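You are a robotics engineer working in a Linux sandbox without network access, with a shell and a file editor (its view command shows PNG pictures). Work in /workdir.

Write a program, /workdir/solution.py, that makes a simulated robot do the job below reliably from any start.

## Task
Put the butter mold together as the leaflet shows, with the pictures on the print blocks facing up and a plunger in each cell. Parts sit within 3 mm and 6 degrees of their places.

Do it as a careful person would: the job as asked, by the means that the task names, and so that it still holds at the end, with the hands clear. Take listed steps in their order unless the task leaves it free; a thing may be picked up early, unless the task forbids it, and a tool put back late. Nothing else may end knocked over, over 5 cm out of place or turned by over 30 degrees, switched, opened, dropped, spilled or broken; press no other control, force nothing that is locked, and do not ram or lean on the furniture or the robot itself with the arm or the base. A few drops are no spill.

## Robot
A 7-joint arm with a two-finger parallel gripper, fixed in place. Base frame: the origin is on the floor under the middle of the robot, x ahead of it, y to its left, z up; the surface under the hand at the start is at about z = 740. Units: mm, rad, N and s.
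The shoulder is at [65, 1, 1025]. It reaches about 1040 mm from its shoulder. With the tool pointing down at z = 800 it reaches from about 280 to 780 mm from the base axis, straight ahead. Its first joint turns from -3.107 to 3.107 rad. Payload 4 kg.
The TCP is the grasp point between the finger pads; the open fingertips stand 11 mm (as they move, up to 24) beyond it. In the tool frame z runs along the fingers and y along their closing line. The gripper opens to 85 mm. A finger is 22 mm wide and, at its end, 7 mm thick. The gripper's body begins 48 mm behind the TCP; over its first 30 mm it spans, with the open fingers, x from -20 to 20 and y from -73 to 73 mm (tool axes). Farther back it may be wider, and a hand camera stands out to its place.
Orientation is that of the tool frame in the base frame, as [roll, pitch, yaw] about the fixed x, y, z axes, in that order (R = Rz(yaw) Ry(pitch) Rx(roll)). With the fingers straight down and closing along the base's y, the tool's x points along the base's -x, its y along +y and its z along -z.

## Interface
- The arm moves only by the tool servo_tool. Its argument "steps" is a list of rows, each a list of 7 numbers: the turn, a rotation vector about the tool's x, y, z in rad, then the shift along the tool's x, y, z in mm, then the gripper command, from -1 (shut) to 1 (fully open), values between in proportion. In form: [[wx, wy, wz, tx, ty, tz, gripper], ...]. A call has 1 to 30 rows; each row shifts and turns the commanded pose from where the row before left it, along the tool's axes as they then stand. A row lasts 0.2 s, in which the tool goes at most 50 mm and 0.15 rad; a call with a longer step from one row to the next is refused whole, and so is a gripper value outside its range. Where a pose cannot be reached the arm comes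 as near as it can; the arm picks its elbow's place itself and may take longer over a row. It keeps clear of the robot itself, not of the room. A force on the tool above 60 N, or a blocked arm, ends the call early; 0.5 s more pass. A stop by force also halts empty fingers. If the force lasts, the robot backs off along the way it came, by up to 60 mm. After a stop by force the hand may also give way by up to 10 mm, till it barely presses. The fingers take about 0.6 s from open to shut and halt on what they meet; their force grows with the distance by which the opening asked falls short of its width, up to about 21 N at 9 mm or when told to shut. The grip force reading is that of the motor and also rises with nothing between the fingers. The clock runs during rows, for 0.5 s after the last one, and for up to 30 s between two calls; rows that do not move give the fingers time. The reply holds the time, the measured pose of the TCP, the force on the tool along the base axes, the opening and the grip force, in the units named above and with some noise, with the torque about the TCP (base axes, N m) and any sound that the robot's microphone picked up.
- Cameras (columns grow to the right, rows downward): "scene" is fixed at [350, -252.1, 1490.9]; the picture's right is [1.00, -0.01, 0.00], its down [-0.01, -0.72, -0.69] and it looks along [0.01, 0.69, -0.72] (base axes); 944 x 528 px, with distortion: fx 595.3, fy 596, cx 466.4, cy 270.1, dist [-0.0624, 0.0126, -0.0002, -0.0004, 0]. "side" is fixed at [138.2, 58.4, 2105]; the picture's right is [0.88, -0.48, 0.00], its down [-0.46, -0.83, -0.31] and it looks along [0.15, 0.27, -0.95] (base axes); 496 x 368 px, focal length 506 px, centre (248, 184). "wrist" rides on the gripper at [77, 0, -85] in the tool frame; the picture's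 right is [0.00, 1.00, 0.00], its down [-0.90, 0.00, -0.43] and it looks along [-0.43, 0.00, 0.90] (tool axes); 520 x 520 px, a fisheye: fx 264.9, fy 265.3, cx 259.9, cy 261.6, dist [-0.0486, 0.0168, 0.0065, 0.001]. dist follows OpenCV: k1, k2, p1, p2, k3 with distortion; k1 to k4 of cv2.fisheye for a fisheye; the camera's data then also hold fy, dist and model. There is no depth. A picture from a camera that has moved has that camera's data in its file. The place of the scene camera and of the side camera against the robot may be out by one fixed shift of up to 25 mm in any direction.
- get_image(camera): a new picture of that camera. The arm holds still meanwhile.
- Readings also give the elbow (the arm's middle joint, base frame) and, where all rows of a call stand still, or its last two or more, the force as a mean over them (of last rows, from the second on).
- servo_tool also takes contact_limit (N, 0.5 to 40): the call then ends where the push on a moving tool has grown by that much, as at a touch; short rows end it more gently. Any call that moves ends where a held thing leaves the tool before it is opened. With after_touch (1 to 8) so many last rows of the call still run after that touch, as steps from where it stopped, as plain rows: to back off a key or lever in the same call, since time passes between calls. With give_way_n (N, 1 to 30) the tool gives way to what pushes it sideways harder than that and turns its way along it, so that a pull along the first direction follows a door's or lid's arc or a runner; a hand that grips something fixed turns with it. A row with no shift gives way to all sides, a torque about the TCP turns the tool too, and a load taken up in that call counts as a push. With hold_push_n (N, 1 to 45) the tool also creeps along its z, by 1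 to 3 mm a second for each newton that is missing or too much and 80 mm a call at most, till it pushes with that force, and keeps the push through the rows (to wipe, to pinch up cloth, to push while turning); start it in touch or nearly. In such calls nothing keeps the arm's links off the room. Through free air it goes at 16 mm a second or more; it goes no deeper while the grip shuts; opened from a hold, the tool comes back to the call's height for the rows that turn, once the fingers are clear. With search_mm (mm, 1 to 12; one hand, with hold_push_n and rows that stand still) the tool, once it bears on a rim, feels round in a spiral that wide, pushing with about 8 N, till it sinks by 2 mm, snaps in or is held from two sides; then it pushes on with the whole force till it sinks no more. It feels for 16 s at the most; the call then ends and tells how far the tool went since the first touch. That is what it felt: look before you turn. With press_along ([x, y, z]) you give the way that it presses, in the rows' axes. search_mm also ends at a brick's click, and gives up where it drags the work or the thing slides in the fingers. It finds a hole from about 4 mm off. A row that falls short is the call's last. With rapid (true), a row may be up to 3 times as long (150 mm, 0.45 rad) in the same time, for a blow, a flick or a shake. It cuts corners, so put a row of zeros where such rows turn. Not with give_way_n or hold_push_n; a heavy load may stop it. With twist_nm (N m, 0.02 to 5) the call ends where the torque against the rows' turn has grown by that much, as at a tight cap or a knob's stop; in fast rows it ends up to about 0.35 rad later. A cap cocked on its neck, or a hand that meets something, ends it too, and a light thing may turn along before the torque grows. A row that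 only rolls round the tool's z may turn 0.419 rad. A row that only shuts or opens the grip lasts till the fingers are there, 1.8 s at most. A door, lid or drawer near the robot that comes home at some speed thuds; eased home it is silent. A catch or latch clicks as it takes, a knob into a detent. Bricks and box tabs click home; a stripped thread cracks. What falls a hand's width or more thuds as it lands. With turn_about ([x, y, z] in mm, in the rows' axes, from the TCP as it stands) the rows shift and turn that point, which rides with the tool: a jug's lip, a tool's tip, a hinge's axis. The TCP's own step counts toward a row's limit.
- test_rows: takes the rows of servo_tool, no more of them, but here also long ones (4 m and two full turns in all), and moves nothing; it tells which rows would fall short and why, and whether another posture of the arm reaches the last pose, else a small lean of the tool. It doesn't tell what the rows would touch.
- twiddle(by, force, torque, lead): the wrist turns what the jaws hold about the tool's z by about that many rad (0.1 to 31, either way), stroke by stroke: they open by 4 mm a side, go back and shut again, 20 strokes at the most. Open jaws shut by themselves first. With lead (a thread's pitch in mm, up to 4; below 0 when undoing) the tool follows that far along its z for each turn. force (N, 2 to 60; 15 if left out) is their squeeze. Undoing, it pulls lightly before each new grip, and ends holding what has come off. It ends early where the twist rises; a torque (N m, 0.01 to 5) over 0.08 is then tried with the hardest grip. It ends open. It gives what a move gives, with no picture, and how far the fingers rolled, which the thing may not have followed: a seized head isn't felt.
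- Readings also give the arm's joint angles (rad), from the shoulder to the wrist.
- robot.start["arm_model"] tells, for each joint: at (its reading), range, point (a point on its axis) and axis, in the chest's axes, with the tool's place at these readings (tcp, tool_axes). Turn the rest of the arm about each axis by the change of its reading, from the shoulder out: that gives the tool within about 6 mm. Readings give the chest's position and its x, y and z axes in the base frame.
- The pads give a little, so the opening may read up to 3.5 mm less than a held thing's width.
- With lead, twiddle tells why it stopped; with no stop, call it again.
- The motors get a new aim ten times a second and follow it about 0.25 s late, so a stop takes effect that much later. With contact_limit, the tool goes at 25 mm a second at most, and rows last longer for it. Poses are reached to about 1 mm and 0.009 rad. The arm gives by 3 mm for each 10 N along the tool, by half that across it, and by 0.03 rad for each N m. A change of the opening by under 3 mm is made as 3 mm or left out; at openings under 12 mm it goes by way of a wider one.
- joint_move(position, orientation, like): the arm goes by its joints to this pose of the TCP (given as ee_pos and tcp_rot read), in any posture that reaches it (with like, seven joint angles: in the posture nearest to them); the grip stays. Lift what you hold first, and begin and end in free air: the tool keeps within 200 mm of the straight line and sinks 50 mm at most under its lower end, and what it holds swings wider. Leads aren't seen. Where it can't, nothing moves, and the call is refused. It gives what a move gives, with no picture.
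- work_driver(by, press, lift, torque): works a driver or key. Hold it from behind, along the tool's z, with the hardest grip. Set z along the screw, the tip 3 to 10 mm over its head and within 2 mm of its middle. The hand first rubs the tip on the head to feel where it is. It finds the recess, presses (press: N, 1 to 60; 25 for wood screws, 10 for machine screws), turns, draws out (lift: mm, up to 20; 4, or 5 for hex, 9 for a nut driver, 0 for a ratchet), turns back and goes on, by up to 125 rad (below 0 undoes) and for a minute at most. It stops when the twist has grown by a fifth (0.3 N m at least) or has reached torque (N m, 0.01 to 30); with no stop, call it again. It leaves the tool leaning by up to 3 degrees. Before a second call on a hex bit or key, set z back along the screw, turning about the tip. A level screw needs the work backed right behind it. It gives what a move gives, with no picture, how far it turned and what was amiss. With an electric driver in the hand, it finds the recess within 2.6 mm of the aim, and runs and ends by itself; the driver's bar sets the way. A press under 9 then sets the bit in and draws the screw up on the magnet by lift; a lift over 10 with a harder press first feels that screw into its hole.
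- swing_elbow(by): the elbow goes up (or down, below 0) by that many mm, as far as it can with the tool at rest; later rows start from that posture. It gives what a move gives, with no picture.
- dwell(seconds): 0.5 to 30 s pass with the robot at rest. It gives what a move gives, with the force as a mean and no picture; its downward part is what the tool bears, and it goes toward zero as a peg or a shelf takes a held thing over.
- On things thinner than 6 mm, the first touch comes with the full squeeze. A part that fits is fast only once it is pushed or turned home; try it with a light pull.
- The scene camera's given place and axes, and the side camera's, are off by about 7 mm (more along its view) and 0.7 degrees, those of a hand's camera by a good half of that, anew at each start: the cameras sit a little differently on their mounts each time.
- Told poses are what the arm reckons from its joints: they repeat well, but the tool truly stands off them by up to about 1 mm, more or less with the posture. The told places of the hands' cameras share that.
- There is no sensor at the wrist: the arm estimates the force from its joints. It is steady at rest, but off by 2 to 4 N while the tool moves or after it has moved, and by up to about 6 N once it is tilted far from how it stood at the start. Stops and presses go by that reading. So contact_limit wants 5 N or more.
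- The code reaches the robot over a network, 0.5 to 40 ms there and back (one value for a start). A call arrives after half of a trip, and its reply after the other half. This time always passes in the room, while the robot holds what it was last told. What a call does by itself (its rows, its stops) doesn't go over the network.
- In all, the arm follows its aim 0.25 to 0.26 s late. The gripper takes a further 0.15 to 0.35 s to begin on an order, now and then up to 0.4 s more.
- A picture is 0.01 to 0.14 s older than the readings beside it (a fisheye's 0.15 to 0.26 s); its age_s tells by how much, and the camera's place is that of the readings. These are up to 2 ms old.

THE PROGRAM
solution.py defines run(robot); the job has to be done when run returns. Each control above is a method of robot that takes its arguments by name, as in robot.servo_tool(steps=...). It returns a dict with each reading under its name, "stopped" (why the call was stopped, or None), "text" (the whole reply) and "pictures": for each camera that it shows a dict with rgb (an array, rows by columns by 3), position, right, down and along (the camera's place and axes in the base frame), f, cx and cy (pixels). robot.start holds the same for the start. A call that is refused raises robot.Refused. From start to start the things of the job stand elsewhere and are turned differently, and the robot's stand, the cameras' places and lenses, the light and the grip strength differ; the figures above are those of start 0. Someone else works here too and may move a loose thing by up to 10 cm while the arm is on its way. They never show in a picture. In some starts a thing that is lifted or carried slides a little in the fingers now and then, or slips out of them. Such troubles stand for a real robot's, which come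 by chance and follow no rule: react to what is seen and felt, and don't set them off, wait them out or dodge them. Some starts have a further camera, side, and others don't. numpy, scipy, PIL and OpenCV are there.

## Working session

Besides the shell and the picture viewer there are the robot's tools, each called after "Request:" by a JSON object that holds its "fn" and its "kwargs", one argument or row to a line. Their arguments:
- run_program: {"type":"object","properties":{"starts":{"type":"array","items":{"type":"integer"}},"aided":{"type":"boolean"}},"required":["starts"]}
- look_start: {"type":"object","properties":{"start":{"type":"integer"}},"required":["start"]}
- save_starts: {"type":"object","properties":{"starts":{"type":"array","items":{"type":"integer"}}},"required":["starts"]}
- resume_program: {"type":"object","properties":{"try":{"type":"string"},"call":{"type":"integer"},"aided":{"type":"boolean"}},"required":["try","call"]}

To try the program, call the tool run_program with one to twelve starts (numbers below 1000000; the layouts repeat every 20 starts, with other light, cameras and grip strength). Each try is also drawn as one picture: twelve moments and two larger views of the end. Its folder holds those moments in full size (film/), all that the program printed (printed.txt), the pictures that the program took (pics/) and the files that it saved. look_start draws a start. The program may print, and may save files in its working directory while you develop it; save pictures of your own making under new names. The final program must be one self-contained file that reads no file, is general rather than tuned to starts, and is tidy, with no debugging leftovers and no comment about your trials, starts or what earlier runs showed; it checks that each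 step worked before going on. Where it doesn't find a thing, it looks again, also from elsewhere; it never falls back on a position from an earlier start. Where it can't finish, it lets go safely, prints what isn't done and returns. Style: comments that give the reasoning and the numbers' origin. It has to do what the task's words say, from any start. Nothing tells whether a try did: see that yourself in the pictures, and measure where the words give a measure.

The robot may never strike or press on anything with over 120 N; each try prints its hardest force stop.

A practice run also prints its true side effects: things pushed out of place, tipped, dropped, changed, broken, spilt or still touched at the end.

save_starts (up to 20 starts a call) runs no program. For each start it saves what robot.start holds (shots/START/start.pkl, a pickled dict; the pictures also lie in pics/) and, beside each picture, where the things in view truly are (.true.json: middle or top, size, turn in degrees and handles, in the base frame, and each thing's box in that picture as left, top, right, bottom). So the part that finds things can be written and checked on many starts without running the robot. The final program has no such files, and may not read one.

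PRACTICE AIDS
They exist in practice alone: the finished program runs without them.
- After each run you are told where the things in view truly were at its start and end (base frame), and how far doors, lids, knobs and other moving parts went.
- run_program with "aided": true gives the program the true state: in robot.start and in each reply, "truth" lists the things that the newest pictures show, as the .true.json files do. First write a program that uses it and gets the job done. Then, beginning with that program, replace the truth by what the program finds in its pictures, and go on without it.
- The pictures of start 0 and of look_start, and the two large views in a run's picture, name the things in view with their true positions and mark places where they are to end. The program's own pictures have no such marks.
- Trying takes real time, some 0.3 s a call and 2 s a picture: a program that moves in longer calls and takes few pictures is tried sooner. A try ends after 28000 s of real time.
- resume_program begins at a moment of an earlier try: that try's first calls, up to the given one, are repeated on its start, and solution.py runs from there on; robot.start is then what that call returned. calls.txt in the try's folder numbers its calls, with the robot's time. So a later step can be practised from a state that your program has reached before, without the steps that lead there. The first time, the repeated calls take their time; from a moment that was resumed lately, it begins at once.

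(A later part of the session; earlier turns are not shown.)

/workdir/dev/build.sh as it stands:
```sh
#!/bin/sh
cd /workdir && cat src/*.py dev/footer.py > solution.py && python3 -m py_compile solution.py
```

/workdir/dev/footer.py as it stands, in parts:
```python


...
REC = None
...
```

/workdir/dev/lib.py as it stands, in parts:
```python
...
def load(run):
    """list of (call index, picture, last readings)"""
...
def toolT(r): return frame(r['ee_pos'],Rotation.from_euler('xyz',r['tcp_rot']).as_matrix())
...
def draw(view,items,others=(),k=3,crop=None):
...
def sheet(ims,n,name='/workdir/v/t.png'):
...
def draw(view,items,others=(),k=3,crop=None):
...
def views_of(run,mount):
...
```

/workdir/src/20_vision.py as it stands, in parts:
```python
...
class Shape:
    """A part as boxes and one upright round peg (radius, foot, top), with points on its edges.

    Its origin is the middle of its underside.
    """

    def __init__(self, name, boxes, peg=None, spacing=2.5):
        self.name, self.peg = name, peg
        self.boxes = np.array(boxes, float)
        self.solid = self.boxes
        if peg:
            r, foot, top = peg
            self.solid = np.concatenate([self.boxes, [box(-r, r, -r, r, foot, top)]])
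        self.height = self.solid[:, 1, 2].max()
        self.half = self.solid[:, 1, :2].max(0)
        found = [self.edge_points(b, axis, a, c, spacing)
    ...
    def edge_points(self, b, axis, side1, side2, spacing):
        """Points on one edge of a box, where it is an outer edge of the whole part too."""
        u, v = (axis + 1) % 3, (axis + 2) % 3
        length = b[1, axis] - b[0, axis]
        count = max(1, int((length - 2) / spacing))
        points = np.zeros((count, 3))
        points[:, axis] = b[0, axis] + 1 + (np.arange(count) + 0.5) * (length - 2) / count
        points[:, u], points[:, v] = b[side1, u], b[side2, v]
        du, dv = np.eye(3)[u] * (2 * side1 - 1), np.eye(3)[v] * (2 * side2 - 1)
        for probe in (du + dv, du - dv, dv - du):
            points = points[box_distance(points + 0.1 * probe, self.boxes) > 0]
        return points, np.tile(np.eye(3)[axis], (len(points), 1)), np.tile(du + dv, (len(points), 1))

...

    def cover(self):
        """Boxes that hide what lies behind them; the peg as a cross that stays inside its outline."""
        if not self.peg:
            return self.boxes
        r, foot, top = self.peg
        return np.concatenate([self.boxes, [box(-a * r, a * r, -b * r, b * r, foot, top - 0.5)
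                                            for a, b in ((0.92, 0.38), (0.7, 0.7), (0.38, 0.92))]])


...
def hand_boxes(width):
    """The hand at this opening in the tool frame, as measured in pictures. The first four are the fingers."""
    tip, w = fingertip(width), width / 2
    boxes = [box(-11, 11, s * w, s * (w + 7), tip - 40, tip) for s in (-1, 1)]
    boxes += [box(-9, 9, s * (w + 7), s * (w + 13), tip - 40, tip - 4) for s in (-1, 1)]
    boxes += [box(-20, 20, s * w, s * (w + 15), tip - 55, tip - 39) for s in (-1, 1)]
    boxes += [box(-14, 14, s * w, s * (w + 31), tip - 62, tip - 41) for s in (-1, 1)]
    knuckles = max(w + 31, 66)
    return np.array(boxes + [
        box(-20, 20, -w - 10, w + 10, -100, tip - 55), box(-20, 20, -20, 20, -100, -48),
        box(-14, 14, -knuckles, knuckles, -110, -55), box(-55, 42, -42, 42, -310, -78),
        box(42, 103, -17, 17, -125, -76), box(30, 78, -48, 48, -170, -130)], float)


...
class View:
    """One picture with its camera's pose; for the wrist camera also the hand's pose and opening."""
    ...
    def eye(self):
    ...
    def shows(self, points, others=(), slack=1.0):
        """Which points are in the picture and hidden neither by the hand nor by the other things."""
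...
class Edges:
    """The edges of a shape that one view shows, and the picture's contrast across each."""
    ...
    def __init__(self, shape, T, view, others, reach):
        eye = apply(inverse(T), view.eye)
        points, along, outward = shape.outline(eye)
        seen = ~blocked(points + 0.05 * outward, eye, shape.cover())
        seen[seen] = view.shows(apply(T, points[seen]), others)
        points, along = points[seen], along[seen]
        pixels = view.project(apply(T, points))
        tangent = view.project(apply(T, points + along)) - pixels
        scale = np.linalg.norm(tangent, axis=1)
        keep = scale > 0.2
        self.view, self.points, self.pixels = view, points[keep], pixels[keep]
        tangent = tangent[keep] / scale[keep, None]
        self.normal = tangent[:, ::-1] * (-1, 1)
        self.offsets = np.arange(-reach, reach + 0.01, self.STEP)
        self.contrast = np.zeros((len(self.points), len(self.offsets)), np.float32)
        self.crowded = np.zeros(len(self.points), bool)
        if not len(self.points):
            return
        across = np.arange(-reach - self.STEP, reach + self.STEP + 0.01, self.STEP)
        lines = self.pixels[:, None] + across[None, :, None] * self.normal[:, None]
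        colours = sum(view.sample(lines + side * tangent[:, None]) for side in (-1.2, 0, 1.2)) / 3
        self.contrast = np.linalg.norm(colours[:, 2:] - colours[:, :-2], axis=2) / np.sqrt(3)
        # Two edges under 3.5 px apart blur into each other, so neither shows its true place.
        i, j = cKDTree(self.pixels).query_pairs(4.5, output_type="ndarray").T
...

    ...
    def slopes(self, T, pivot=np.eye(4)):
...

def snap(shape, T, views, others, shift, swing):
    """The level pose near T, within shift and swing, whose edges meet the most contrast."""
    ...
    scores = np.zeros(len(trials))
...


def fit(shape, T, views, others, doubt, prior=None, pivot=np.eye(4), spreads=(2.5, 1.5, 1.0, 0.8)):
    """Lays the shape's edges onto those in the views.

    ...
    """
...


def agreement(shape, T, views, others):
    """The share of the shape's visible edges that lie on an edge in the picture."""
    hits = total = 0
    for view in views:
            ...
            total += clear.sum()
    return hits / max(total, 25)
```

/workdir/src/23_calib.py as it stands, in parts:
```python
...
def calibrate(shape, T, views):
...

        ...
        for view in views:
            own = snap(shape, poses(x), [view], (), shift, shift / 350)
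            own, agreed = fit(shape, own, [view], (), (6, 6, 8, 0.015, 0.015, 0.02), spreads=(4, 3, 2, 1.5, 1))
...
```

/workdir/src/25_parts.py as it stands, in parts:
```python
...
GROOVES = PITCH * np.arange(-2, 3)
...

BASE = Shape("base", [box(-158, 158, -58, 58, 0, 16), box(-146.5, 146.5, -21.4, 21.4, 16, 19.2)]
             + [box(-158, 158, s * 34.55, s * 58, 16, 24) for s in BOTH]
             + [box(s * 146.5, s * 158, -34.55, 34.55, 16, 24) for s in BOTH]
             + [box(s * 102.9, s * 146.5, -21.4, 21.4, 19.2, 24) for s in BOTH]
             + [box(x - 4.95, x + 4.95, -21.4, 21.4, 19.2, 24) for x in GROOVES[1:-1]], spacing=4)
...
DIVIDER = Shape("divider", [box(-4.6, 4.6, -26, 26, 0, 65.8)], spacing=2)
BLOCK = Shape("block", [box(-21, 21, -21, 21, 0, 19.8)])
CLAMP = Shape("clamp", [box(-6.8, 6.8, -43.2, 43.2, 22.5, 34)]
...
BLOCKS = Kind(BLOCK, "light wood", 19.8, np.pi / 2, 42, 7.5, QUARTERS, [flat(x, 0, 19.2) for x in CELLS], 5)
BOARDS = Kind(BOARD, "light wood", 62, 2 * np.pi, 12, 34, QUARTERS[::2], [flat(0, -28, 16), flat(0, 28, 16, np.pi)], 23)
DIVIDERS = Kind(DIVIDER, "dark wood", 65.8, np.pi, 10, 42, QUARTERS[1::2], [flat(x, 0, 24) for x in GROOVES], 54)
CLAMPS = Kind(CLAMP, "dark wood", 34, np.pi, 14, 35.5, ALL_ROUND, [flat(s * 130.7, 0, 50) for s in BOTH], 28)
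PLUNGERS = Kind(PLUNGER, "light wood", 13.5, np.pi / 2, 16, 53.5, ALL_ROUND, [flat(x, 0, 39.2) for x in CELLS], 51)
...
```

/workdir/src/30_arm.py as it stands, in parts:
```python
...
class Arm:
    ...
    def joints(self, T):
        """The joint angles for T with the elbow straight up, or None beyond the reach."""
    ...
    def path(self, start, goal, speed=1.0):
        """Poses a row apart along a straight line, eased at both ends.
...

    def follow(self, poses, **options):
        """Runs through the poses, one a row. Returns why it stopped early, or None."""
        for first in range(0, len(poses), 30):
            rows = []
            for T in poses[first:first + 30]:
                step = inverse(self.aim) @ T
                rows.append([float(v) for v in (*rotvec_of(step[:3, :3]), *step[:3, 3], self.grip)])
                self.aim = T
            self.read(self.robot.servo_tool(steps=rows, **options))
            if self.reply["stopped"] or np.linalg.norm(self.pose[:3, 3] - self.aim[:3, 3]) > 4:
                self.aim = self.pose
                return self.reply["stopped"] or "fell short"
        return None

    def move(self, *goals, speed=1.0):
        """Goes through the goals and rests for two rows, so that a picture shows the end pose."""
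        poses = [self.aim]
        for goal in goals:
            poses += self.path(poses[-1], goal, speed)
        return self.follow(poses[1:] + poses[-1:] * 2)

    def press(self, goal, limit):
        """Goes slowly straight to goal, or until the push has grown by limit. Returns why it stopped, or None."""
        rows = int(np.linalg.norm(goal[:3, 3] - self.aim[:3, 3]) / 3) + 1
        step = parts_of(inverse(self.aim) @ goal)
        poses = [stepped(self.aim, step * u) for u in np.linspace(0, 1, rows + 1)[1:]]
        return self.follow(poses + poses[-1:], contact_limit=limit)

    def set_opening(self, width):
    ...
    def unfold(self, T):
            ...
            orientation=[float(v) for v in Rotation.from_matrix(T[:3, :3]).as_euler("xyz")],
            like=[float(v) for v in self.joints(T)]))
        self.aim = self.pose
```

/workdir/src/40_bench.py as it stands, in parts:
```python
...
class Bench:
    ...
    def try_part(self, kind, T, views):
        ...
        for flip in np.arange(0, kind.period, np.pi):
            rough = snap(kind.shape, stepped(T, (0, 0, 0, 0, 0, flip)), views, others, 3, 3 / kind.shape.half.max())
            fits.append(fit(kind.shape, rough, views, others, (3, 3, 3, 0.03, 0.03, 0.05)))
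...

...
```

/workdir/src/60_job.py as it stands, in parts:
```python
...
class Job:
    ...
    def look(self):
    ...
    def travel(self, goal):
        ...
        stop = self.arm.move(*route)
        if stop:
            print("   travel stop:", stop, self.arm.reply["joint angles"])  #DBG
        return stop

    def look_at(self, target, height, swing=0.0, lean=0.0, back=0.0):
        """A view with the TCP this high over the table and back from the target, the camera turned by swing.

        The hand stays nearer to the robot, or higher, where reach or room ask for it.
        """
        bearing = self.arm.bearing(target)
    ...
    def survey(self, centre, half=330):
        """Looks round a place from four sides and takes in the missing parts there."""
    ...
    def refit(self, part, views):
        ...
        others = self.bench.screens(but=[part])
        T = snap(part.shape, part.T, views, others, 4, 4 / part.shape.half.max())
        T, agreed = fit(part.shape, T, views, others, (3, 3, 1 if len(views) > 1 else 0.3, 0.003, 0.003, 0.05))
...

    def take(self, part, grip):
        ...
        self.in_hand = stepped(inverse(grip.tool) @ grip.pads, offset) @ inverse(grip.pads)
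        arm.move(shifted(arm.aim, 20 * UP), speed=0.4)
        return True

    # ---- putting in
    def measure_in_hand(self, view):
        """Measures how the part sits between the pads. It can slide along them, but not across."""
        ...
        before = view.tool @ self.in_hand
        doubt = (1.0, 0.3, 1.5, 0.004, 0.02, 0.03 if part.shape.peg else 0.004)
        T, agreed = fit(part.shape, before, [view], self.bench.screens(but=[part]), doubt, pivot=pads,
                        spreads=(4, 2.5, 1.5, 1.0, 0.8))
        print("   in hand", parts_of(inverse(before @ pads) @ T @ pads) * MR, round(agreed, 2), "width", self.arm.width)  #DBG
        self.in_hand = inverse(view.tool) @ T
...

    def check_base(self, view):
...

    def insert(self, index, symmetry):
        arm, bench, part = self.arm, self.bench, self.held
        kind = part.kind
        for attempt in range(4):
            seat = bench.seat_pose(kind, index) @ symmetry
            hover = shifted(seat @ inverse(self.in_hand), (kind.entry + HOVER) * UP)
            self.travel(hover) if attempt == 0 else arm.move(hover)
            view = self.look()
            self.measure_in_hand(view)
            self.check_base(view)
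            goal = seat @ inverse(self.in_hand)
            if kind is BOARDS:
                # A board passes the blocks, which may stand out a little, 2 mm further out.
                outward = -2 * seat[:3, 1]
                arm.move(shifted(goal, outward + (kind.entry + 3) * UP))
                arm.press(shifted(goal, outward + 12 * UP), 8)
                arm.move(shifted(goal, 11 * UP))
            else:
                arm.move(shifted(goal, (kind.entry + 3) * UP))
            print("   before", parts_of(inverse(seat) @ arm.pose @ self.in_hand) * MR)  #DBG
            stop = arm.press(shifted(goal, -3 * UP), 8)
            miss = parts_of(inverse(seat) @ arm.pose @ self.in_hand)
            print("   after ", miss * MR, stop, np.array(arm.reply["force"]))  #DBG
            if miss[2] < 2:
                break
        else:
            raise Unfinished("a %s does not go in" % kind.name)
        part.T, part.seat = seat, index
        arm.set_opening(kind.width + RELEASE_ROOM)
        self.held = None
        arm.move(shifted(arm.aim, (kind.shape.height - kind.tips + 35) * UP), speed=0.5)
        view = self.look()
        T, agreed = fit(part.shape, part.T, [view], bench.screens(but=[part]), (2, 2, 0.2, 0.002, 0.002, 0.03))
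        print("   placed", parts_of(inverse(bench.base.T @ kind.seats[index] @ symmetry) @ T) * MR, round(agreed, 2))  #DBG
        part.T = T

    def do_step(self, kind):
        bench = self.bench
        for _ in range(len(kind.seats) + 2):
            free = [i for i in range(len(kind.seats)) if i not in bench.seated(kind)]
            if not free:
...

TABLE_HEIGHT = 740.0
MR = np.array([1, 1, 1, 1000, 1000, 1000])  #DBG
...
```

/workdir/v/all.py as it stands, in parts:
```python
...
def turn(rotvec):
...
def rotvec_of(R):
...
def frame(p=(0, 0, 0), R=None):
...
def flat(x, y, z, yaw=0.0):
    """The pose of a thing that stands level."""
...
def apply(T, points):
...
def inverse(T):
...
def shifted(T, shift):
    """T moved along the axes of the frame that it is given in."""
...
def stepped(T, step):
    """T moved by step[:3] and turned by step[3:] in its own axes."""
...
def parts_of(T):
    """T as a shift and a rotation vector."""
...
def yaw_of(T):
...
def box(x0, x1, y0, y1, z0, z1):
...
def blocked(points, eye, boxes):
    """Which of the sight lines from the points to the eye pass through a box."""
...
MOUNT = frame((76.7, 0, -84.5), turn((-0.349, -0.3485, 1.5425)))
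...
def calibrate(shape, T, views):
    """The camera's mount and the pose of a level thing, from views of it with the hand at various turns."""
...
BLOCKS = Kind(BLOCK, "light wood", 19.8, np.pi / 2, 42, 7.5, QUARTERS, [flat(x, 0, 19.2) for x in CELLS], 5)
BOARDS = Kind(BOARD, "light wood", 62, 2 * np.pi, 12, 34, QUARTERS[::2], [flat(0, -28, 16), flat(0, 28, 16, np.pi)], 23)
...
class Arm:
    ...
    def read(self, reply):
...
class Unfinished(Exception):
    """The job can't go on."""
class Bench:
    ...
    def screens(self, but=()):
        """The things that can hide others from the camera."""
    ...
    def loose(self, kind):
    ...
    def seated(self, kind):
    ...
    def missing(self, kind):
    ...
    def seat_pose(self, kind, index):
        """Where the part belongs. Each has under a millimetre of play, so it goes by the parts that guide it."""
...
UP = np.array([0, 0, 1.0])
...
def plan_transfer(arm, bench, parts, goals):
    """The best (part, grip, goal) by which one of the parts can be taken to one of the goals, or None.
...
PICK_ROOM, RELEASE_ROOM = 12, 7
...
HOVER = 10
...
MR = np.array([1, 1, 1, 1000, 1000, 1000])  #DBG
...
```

View /workdir/v/t.png

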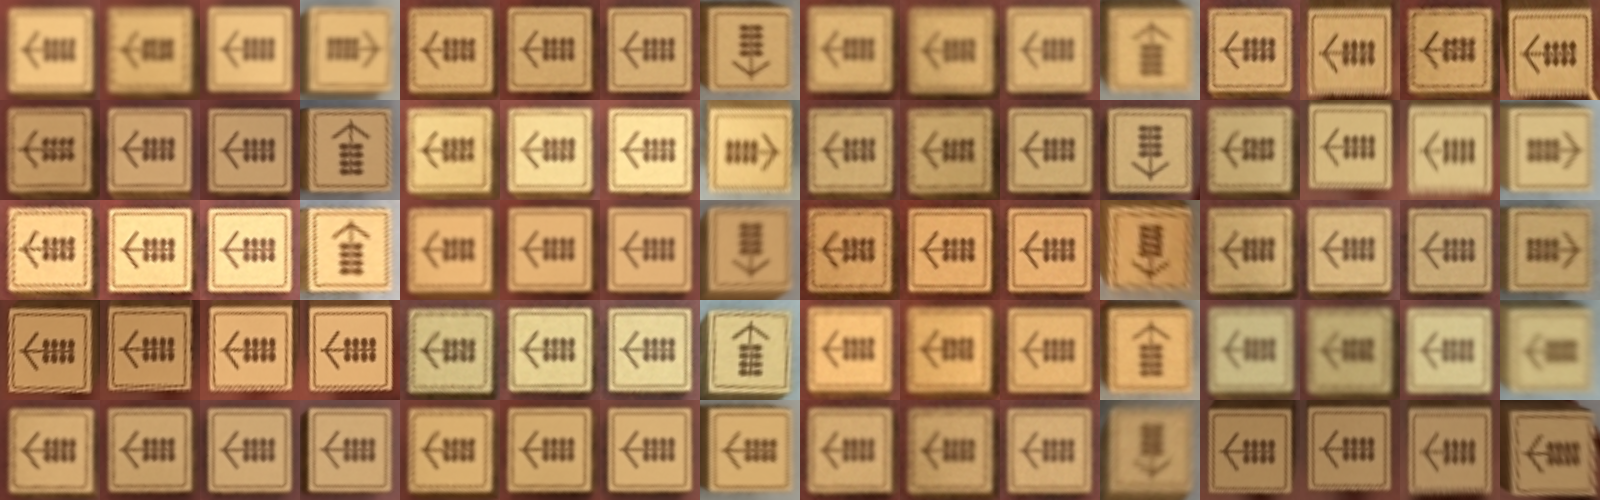

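View /workdir/v/t2.png

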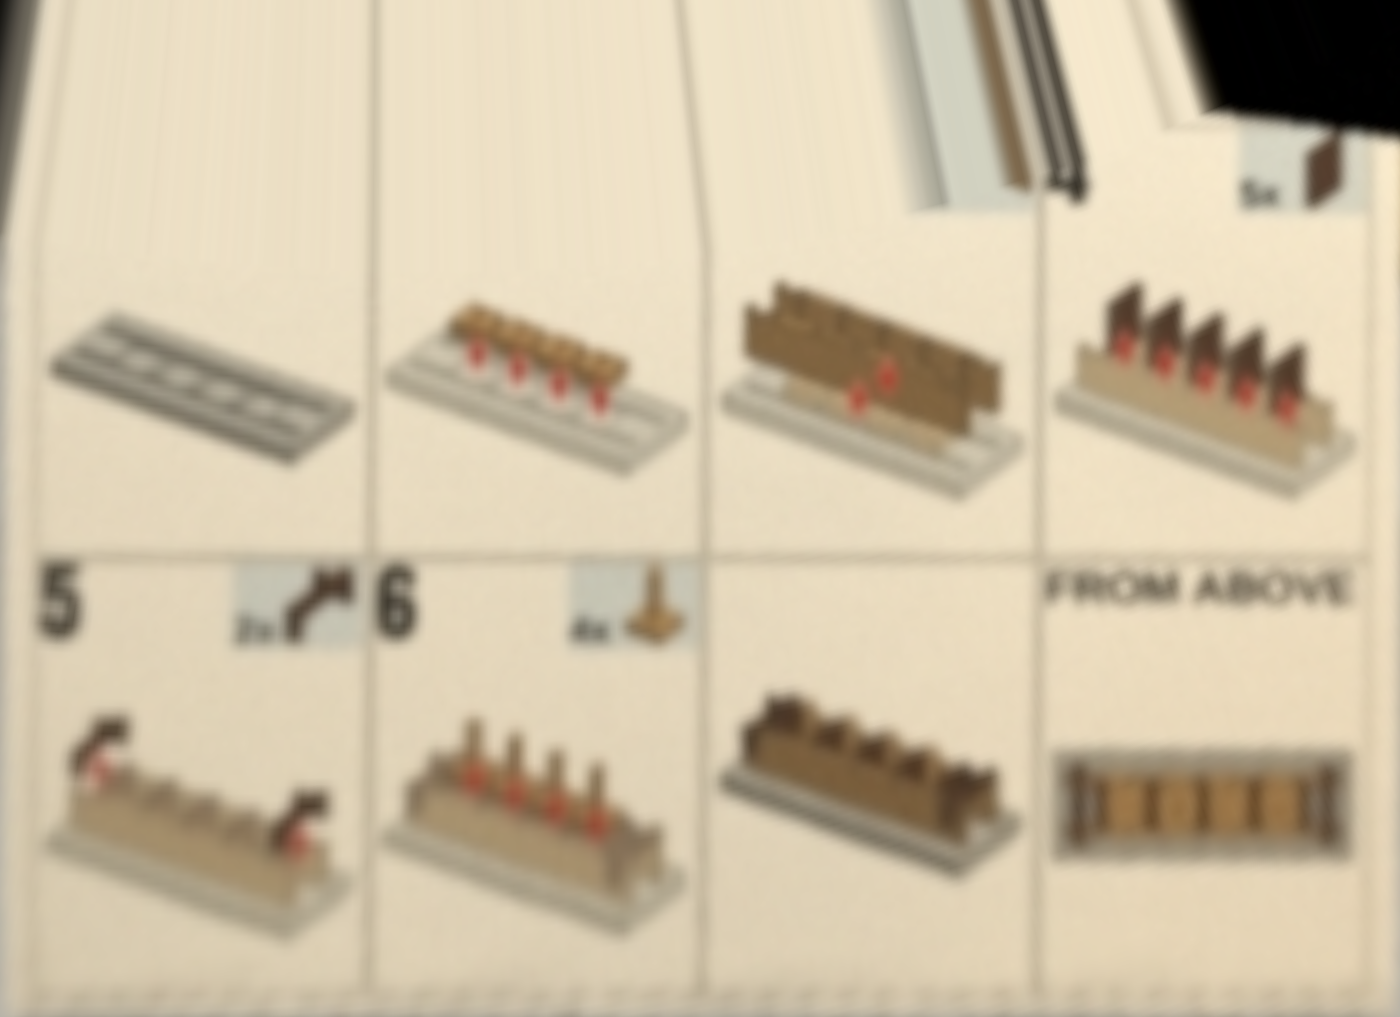

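```bash
cd /workdir && export OMP_NUM_THREADS=1 OPENBLAS_NUM_THREADS=1 && git init -q . 2>/dev/null; printf 'runs\nshots\nv\nstart0\n__pycache__\n' > .gitignore; git add -A >/dev/null; git -c user.name=a -c user.email=a@b commit -qm a; python3 - <<'E'
import re
def sub(f,a,b,n=1):
    s=open(f).read(); assert s.count(a)>=1,(f,a); open(f,'w').write(s.replace(a,b) if n==0 else s.replace(a,b,n))
f='src/20_vision.py'
sub(f,'''    Its origin is the middle of its underside.
    """

    def __init__(self, name, boxes, peg=None, spacing=2.5):
        self.name, self.peg = name, peg''','''    Its origin is the middle of its underside. border is half the side of a square printed on its top.
    """

    def __init__(self, name, boxes, peg=None, spacing=2.5, border=None):
        self.name, self.peg, self.border = name, peg, border''')
sub(f,"count = max(1, int((length - 2) / spacing))","count = max(1, int((length - 2) / spacing), min(int(length / 1.5), 6 * (spacing <= 2)))")
sub(f,'''    def cover(self):''','''    def print_lines(self):
        """Points and directions of the printed square, short of its round corners."""
        quarters = [turn((0, 0, k * np.pi / 2)) for k in range(4)]
        side = [(self.border, y, self.height) for y in np.linspace(3 - self.border, self.border - 3, 16)]
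        return np.vstack([side @ R.T for R in quarters]), np.repeat([R[:, 1] for R in quarters], len(side), axis=0)

    def cover(self):''')
sub(f,'''    knuckles = max(w + 31, 66)
    return np.array(boxes + [
        box(-20, 20, -w - 10, w + 10, -100, tip - 55), box(-20, 20, -20, 20, -100, -48),
''','''    boxes += [box(-20, 20, s * 0.7 * w, s * (w + 10), -100, tip - 55) for s in (-1, 1)]
    knuckles = max(w + 31, 66)
    return np.array(boxes + [
        box(-20, 20, -20, 20, -100, -48),
''')
sub(f,'''        seen = ~blocked(points + 0.05 * outward, eye, shape.cover())
        seen[seen] = view.shows(apply(T, points[seen]), others)
        points, along = points[seen], along[seen]
''','''        printed = np.zeros(len(points), bool)
        if shape.border and eye[2] - shape.height > 0.5 * np.linalg.norm(eye) and np.linalg.norm(eye) < 0.8 * view.focal[0]:
            # From close by, the printed square is crisper than the rounded edges next to it, and takes their place.
            lower = points[:, 2] < shape.height - 0.5
            lines, ways = shape.print_lines()
            points, along = np.vstack([points[lower], lines]), np.vstack([along[lower], ways])
            outward = np.vstack([outward[lower], np.tile((0, 0, 1), (len(lines), 1))])
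            printed = np.arange(len(points)) >= lower.sum()
        seen = ~blocked(points + 0.05 * outward, eye, shape.cover())
        seen[seen] = view.shows(apply(T, points[seen]), others)
        points, along, printed = points[seen], along[seen], printed[seen]
''')
sub(f,'''        # Two edges under 3.5''','''        # A printed line is a dip in brightness, not a step.
        dips = cv2.Sobel(colours.mean(2), cv2.CV_32F, 2, 0, ksize=1)
        dips = 8 * cv2.blur(np.maximum(cv2.blur(dips, (3, 1)), 0), (1, 1))[:, 1:-1]
        self.contrast[printed[keep]] = dips[printed[keep]]
        # Two edges under 3.5''')
sub(f,"8 * cv2.blur(np.maximum(cv2.blur(dips, (3, 1)), 0), (1, 1))[:, 1:-1]","8 * np.maximum(cv2.blur(dips, (3, 1)), 0)[:, 1:-1]")
sub(f,'''def agreement(shape, T, views, others):
    """The share of the shape's visible edges that lie on an edge in the picture."""
    hits = total = 0''','''def support(shape, T, views, others):
    """How many points on the shape's visible edges lie on an edge in the pictures, and how many there are."""
    hits = total = 0''')
sub(f,'''    return hits / max(total, 25)''','''    return hits, total


def agreement(shape, T, views, others):
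    hits, total = support(shape, T, views, others)
    return hits / max(total, 25)''')
f='src/25_parts.py'
sub(f,"[box(-158, 158, -58, 58, 0, 16), box(-146.5, 146.5, -21.4, 21.4, 16, 19.2)]","[box(-158, 158, -58, 58, 0, 14), box(-146.5, 146.5, -21.4, 21.4, 14, 19.2)]")
sub(f,"s * 58, 16, 24)","s * 58, 14, 24)")
sub(f,"-34.55, 34.55, 16, 24)","-34.55, 34.55, 14, 24)")
sub(f,"[flat(0, -28, 16), flat(0, 28, 16, np.pi)], 23)","[flat(0, -28, 14), flat(0, 28, 14, np.pi)], 25)")
sub(f,"for x in GROOVES], 54)","for x in GROOVES], 52)")
sub(f,"flat(s * 130.7, 0, 50)","flat(s * 130.7, 0, 47.5)")
sub(f,'[box(-21, 21, -21, 21, 0, 19.8)])','[box(-21, 21, -21, 21, 0, 19.8)], border=18.4)')
E
cat > /tmp/a.py <<'E'
exec(open('/workdir/dev/lib.py').read())
# measure the border, and the divider, from the close views of 008
L=load('008_start4')
V=[View(p,toolT(r)@MOUNT,toolT(r),r['gripper_width']) for i,p,r in L]
T0=flat(561.2,-31.6,739,np.radians(90.32))
ids=[i for i,p,r in L]; print(ids)
mount,Tb=calibrate(BASE,T0,[v for i,v in zip(ids,V) if 2<i<24]); print(Tb[:3,3],mount[:3,3]-MOUNT[:3,3],[round(agreement(BASE,Tb,[v],()),2) for i,v in zip(ids,V) if 2<i<24])
pickle.dump((mount,Tb),open('v/m008.pkl','wb'))
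W=views_of('008_start4',mount)
for a,b,x,y in ((43,46,504,-264.7),(59,62,434.2,-264.7),(91,94,364,-265),(75,78,652,-264.3)):
  for border in (17.8,18.1,18.4,18.7,19):
    BLOCK.border=border
    T=flat(x,y,743 if x<600 else 739,yaw_of(W[b].tool))
    T=snap(BLOCK,T,[W[a],W[b]],(),3,0.1)
    T,ag=fit(BLOCK,T,[W[a],W[b]],(),(3,3,3,.003,.003,.1)); print(a,border,T[:3,3],round(ag,2))
E
python3 /tmp/a.py
```

```text
[0, 4, 6, 8, 11, 13, 15, 17, 19, 21, 23, 25, 27, 29, 31, 33, 35, 37, 39, 43, 46, 51, 56, 59, 62, 67, 72, 75, 78, 83, 88, 91, 94, 99, 104, 107, 110, 115, 122, 125, 128, 132, 139, 142, 145, 150, 154, 158, 162]
[561.21 -31.59 738.97] [-2.37  0.39  7.96] [np.float64(0.97), np.float64(0.99), np.float64(0.97), np.float64(1.0), np.float64(1.0), np.float64(1.0), np.float64(0.97), np.float64(1.0), np.float64(0.99), np.float64(0.99)]
43 17.8 [ 504.11 -263.44  745.26] 0.62
43 18.1 [ 503.9  -263.89  744.66] 0.78
43 18.4 [ 503.87 -264.68  743.48] 0.85
43 18.7 [ 503.88 -265.68  742.21] 0.86
43 19 [ 504.   -266.23  741.38] 0.79
59 17.8 [ 433.7  -264.01  744.8 ] 0.62
59 18.1 [ 433.99 -263.57  744.88] 0.78
59 18.4 [ 434.   -264.44  743.7 ] 0.89
59 18.7 [ 434.06 -265.01  742.81] 0.84
59 19 [ 434.3  -265.56  742.16] 0.59
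91 17.8 [ 365.   -265.    744.68] 0.77
91 18.1 [ 364.41 -265.    743.86] 0.86
91 18.4 [ 363.82 -265.02  743.03] 0.87
91 18.7 [ 363.6  -264.98  742.41] 0.8
91 19 [ 362.07 -265.02  740.8 ] 0.62
75 17.8 [ 652.19 -264.51  739.1 ] 0.58
75 18.1 [ 652.3  -263.92  740.3 ] 0.96
75 18.4 [ 651.64 -264.23  739.26] 0.99
75 18.7 [ 651.31 -264.57  738.57] 0.97
75 19 [ 651.24 -264.83  738.12] 0.67bash: git: command not found
bash: git: command not found
```

```bash
cd /workdir && export OMP_NUM_THREADS=1 OPENBLAS_NUM_THREADS=1 && rm -f .gitignore; sed -i 's/border=18.4/border=18.5/' src/25_parts.py && cat > /tmp/a.py <<'E'
exec(open('/workdir/dev/lib.py').read())
mount,Tb=pickle.load(open('v/m008.pkl','rb'))
W=views_of('008_start4',mount)
g=[g for g in DIVIDERS.grips if g.lean==0][0]
T=W[145].tool@inverse(g.tool)
T=snap(DIVIDER,T,[W[142],W[145]],(),3,0.1)
T,ag=fit(DIVIDER,T,[W[142],W[145]],(),(3,3,3,.003,.003,.1)); print(T[:3,3],ag)
ims=[draw(W[i],[(DIVIDER,T)],k=4,crop=820) for i in (142,145)]
ims[0]=ims[0][:,260:560]; ims[1]=ims[1][:,260:560]
T0=W[150].tool@inverse(g.tool)
for dz in (0,-3,-6,-9,-12):
    P=shifted(T0,dz*UP)
    T,ag=fit(DIVIDER,P,[W[150]],(),(1.5,.3,2.5,.004,.03,.004),pivot=g.pads,spreads=(4,2.5,1.5,1,.8)); print(dz,parts_of(inverse(T0@g.pads)@T@g.pads)*MR,support(DIVIDER,T,[W[150]],()))
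    if dz in(0,-6,-9): ims.append(draw(W[150],[(DIVIDER,T)],k=4,crop=820)[:,260:560])
sheet(ims,5)
E
python3 /tmp/a.py
```

```text
[366.66 229.98 741.59] 0.6782945736434108
0 [  0.71  -0.06  -0.45   0.39 -10.93  -0.24] (np.int64(74), np.int64(94))
-3 [ 0.46 -0.06 -2.88 -0.02  0.13 -0.22] (np.int64(71), np.int64(94))
-6 [-0.1  -0.03 -6.72 -0.77 14.13 -0.08] (np.int64(77), np.int64(94))
-9 [-0.1  -0.03 -6.77 -0.74 11.41 -0.06] (np.int64(75), np.int64(94))
-12 [  0.45  -0.06 -12.17  -0.16  -6.75  -0.18] (np.int64(61), np.int64(94))
```

View /workdir/v/t.png

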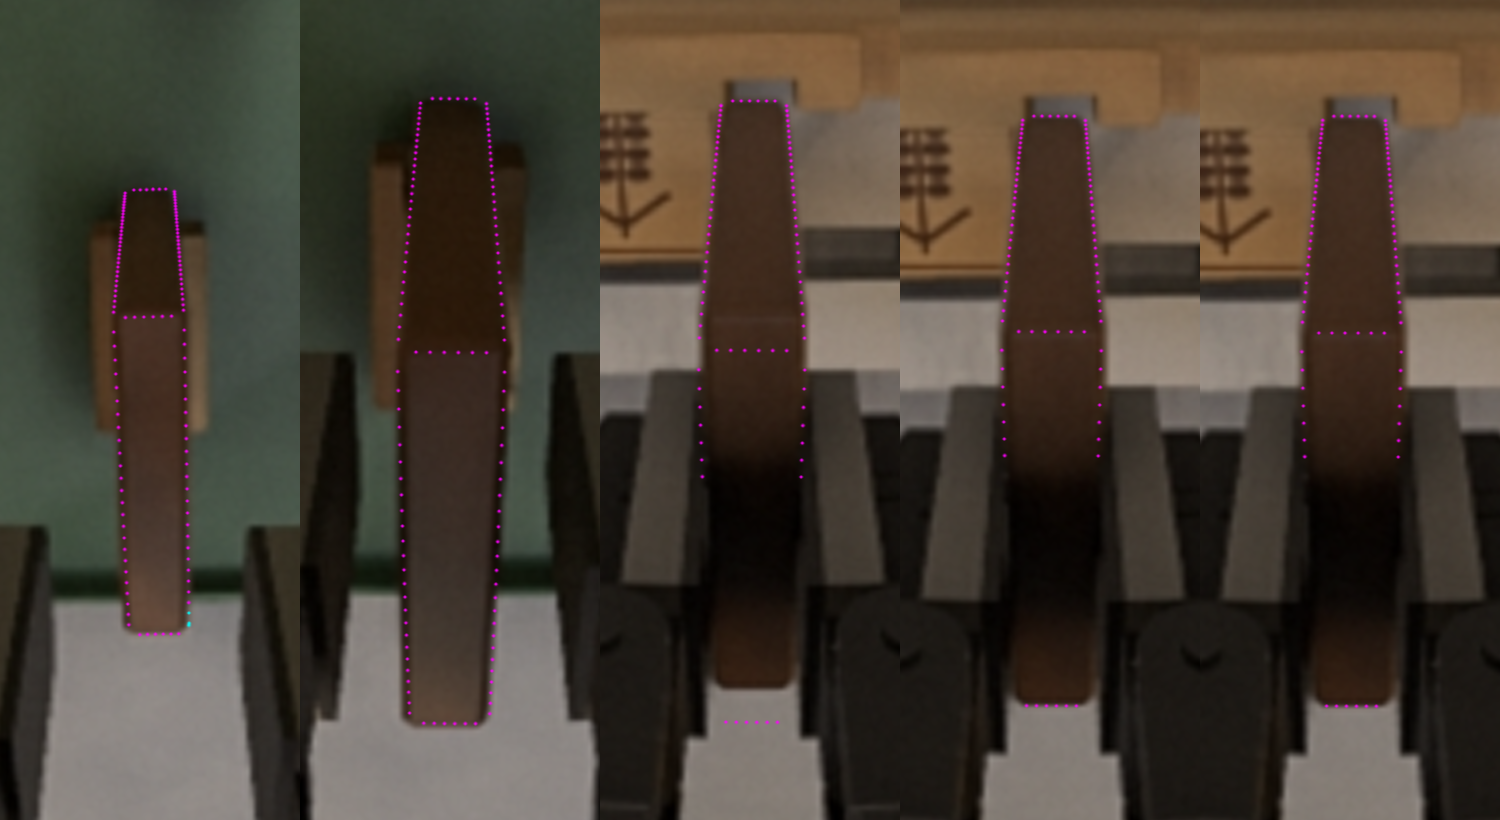

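```bash
cd /workdir && export OMP_NUM_THREADS=1 OPENBLAS_NUM_THREADS=1 && mkdir -p bak && cp -r src bak/src1 && cat > dev/ed.py <<'E'
def sub(f,a,b,n=1):
    s=open(f).read(); assert s.count(a)>=1,(f,a); assert n==0 or s.count(a)==1,('many',f,a); open(f,'w').write(s.replace(a,b))
def between(f,a,b,new):
    s=open(f).read(); i=s.index(a); j=s.index(b,i+1) if b else len(s); open(f,'w').write(s[:i]+new+s[j:])
E
python3 - <<'E'
exec(open('dev/ed.py').read())
f='src/20_vision.py'
between(f,'def snap(','def fit(','''def snap(shape, T, views, others, ranges, pivot=np.eye(4)):
    """The pose whose edges meet the most contrast, within the ranges along and about the axes of pivot."""
    ranges = np.asarray(ranges, float)
    travels = ranges * np.repeat([1, max(*shape.half, shape.height / 2)], 3)
    reach = min(45, int(1.5 * travels.max() * max(v.focal[0] / np.linalg.norm(v.eye - T[:3, 3]) for v in views)) + 6)
    trials = np.array(list(itertools.product(*(np.linspace(-r, r, 2 * min(int(np.ceil(t / 0.7)), 10) + 1)
                                               for r, t in zip(ranges, travels)))))
    # Of two poses that look alike, the nearer one wins.
    scores = -2 * ((trials / (ranges + 1e-9)) ** 2).sum(1)
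    for view in views:
        edges = Edges(shape, T, view, others, reach)
        some = np.arange(0, len(edges.points), len(edges.points) // 250 + 1)
        if len(some):
            contrast = np.sqrt(cv2.GaussianBlur(edges.contrast[some], (7, 1), 1.5))
            index = (trials @ edges.slopes(T, pivot)[some].T + reach) / Edges.STEP
            index = np.clip(np.rint(index).astype(int), 0, contrast.shape[1] - 1)
            scores += (contrast - contrast.mean(1, keepdims=True))[np.arange(len(some)), index].sum(1)
    return stepped(T @ pivot, trials[scores.argmax()]) @ inverse(pivot)


def level_ranges(shape, shift):
    """Ranges for snap within which a standing thing's ends move by shift."""
    return shift, shift, 0, 0, 0, shift / shape.half.max()


''')
sub('src/23_calib.py','(), shift, shift / 350)','(), (shift, shift, 0, 0, 0, shift / 350))')
sub('src/40_bench.py','others, 3, 3 / kind.shape.half.max())','others, level_ranges(kind.shape, 3))')
f='src/60_job.py'
sub(f,'others, 4, 4 / part.shape.half.max())','others, level_ranges(part.shape, 4))')
E
cat > /tmp/a.py <<'E'
exec(open('/workdir/dev/lib.py').read())
import time
mount,Tb=pickle.load(open('v/m008.pkl','rb'))
W=views_of('008_start4',mount)
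for K,ids in ((DIVIDERS,(150,154,158,162)),(BLOCKS,(51,67,83,99)),(BOARDS,(132,))):
  g=[g for g in K.grips if g.lean==0][0]
  for i in ids:
    t=time.time()
    T0=W[i].tool@inverse(g.tool); P=shifted(T0,-5*UP)
    P=snap(K.shape,P,[W[i]],(),(4,0,9,0,.12,0),g.pads)
    T,ag=fit(K.shape,P,[W[i]],(),(1.5,.3,2.5,.004,.03,.004),pivot=g.pads); print(K.name,i,parts_of(inverse(T0@g.pads)@P@g.pads)*MR,parts_of(inverse(T0@g.pads)@T@g.pads)*MR,support(K.shape,T,[W[i]],()),round(time.time()-t,2))
E
python3 /tmp/a.py
```

```text
divider 150 [-0.03 -0.01 -6.8  -0.   20.    0.  ] [-0.13 -0.02 -6.76 -0.79 14.39 -0.06] (np.int64(78), np.int64(94)) 0.05
divider 154 [-0.63  0.   -6.8  -0.    0.   -0.  ] [-0.9  -0.01 -7.16 -0.73  0.54 -0.05] (np.int64(73), np.int64(92)) 0.04
divider 158 [-0.66  0.01 -6.8   0.    0.   -0.  ] [-0.92 -0.01 -7.18 -0.96 -0.11 -0.1 ] (np.int64(71), np.int64(92)) 0.05
divider 162 [ 0.01 -0.02 -6.8   0.   20.    0.  ] [-0.13 -0.01 -6.74 -0.82 13.95  0.04] (np.int64(83), np.int64(94)) 0.04
block 51 [ 1.38 -0.   -1.4   0.    0.    0.  ] [ 1.09 -0.05 -1.7   0.35  6.11  0.58] (np.int64(93), np.int64(94)) 0.04
block 67 [ 0.69  0.01 -1.4   0.   30.    0.  ] [ 1.11 -0.04 -1.18 -0.47 17.89 -1.21] (np.int64(91), np.int64(94)) 0.04
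block 83 [ 2.01  0.01 -1.4   0.    0.    0.  ] [ 1.91 -0.03 -1.69  0.35  7.01  0.54] (np.int64(94), np.int64(94)) 0.04
block 99 [  1.35   0.02  -0.5   -0.   -30.    -0.  ] [  1.69  -0.14  -0.08  -0.05 -23.48  -0.15] (np.int64(89), np.int64(94)) 0.03
board 132 [  0.67   0.01   1.3   -0.   -12.    -0.  ] [ 0.39 -0.1   0.82  0.14 -2.62 -1.73] (np.int64(89), np.int64(103)) 0.08
```

```bash
cd /workdir && export OMP_NUM_THREADS=1 OPENBLAS_NUM_THREADS=1 && python3 - <<'E'
exec(open('dev/ed.py').read())
f='src/30_arm.py'
between(f,'    def follow(','    def move(','''    def follow(self, poses, **options):
        """Runs through the poses, one a row. Returns why it stopped early, or None."""
        for first in range(0, len(poses), 30):
            rows, start = [], self.aim
            for T in poses[first:first + 30]:
                step = inverse(self.aim) @ T
                rows.append([float(v) for v in (*rotvec_of(step[:3, :3]), *step[:3, 3], self.grip)])
                self.aim = T
            self.read(self.robot.servo_tool(steps=rows, **options))
            stop = self.reply["stopped"]
            if stop and "row's line" in stop:
                line = (self.aim - start)[:3, 3]
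                share = (self.pose - start)[:3, 3] @ line / max(line @ line, 1e-9)
                self.aim = stepped(start, share * parts_of(inverse(start) @ self.aim))
                return stop
            if stop or np.linalg.norm((self.pose - self.aim)[:3, 3]) > 5:
                self.aim = self.pose
                return stop or "fell short"
        return None

''')
between(f,'    def move(','    def press(','''    def move(self, *goals, speed=1.0):
        """Goes through the goals and rests for two rows, so that a picture shows the end pose."""
        poses = [self.aim]
        for goal in goals:
            poses += self.path(poses[-1], goal, speed)
        stop = self.follow(poses[1:] + poses[-1:] * 2)
        # The motors land within 0.6 mm and 0.0055 rad of their aim; any more means that the aim has drifted.
        shift, swing = (self.pose - self.aim)[:3, 3], rotvec_of(self.pose[:3, :3] @ self.aim[:3, :3].T)
        self.aim = frame(self.aim[:3, 3] + shift - np.clip(shift, -0.6, 0.6),
                         turn(swing - np.clip(swing, -0.0055, 0.0055)) @ self.aim[:3, :3])
        return stop

''')
sub(f,'''            like=[float(v) for v in self.joints(T)]))
        self.aim = self.pose''','''            like=[float(v) for v in self.joints(T)]))
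        self.aim = self.pose if self.reply["stopped"] else T''')
f='src/60_job.py'
sub(f,'''        if stop:
            print("   travel stop:", stop, self.arm.reply["joint angles"])  #DBG
        return stop
''','''        if stop:
            print("   travel stop:", stop, self.arm.reply["joint angles"])  #DBG
        self.check_hold()
        return stop

    def check_hold(self):
        if self.held and (self.arm.width < self.held.kind.width - 4.5 or "left the tool" in (self.arm.reply["stopped"] or "")):
            raise Dropped()
''')
sub(f,'''        arm.move(shifted(arm.aim, 20 * UP), speed=0.4)
''','''        arm.move(shifted(arm.aim, 20 * UP), speed=0.4)
        self.check_hold()
''')
between(f,'        doubt = (1.0, 0.3','        print("   in hand"','''        others, spin = self.bench.screens(but=[part]), 0.03 if part.shape.peg else 0.004
        T = snap(part.shape, shifted(before, -4 * UP), [view], others, (5, 0, 10, 0, 0.15, 0), pads)
        T, agreed = fit(part.shape, T, [view], others, (1.5, 0.3, 2.5, 0.004, 0.03, spin), pivot=pads)
''')
between(f,'    def insert(','TABLE_HEIGHT =','''    def insert(self, index, symmetry):
        arm, bench, part = self.arm, self.bench, self.held
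        kind = part.kind
        seat = bench.seat_pose(kind, index) @ symmetry
        for attempt, nudge in enumerate([(0, 0), (0, 0), (1, 0), (-1, 0), (0, 0), (0, 1), (0, -1), (2, 0), (-2, 0)]):
            if nudge == (0, 0):
                hover = shifted(seat @ inverse(self.in_hand), (kind.entry + HOVER) * UP)
                self.travel(hover) if attempt == 0 else arm.move(hover)
                self.check_hold()
                view = self.look()
                self.measure_in_hand(view)
                self.check_base(view)
            goal = shifted(seat @ inverse(self.in_hand), (seat @ self.grip.pads)[:3, :2] @ nudge)
            if kind is BOARDS:
                # A board passes the blocks, which may stand out a little, 2 mm further out.
                outward = -2 * seat[:3, 1]
                arm.move(shifted(goal, outward + (kind.entry + 3) * UP))
                arm.press(shifted(goal, outward + 14 * UP), 8)
                arm.move(shifted(goal, 13 * UP))
            else:
                arm.move(shifted(goal, (kind.entry + 3) * UP))
            self.check_hold()
            print("   before", parts_of(inverse(seat) @ arm.pose @ self.in_hand) * MR)  #DBG
            stop = arm.press(shifted(goal, -3 * UP), 8)
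            miss = parts_of(inverse(seat) @ arm.pose @ self.in_hand)
            print("   after ", miss * MR, (stop or "")[:40], np.array(arm.reply["force"]))  #DBG
            if miss[2] < 2.5:
                break
        else:
            raise Unfinished("a %s does not go in" % kind.name)
        part.T, part.seat = seat, index
        arm.set_opening(kind.width + RELEASE_ROOM)
        self.held = None
        arm.move(shifted(arm.aim, (kind.shape.height - kind.tips + 35) * UP), speed=0.5)
        view = self.look()
        T, agreed = fit(part.shape, part.T, [view], bench.screens(but=[part]), (2, 2, 0.2, 0.002, 0.002, 0.03))
        print("   placed", parts_of(inverse(bench.base.T @ kind.seats[index] @ symmetry) @ T) * MR, round(agreed, 2))  #DBG
        part.T = T

    def do_step(self, kind):
        bench = self.bench
        for _ in range(len(kind.seats) + 4):
            free = [i for i in range(len(kind.seats)) if i not in bench.seated(kind)]
            if not free or not bench.loose(kind):
                return
            turns = [flat(0, 0, 0, yaw) for yaw in np.arange(0, 6.28, kind.period)]
            goals = [((i, R), bench.seat_pose(kind, i) @ R) for i in free for R in turns]
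            plan = plan_transfer(self.arm, bench, bench.loose(kind), goals)
            if plan is None:
                print("EVENT no hold", kind.name)
                return
            part, grip, (name, _) = plan
            print(kind.name, "to", name[0], "lean", grip.lean, "heading", round(grip.heading, 2), "t", self.arm.reply["time"], "call", len(REC.log))  #DBG
            try:
                if self.take(part, grip):
                    self.insert(*name)
                else:
                    print("EVENT not taken", kind.name, part.T[:3, 3], "call", len(REC.log))
                    bench.parts.remove(part)
                    self.arm.move(shifted(self.arm.aim, 60 * UP))
                    self.survey(part.T[:3, 3], 200)
                    print("EVENT missing", bench.missing(kind))
            except Dropped:
                where = (self.arm.pose @ self.in_hand)[:3, 3]
                print("EVENT drop", kind.name, "at", where, "from", part.T[:3, 3], "call", len(REC.log))
                self.held = None
                bench.parts.remove(part)
                self.arm.move(shifted(self.arm.aim, 40 * UP))
                self.arm.set_opening(85)
                self.survey(where, 250)
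                print("EVENT missing", bench.missing(kind))


class Dropped(Exception):
    """The part has left the fingers."""


''')
E
sh dev/build.sh
```

```text
(no output)
```

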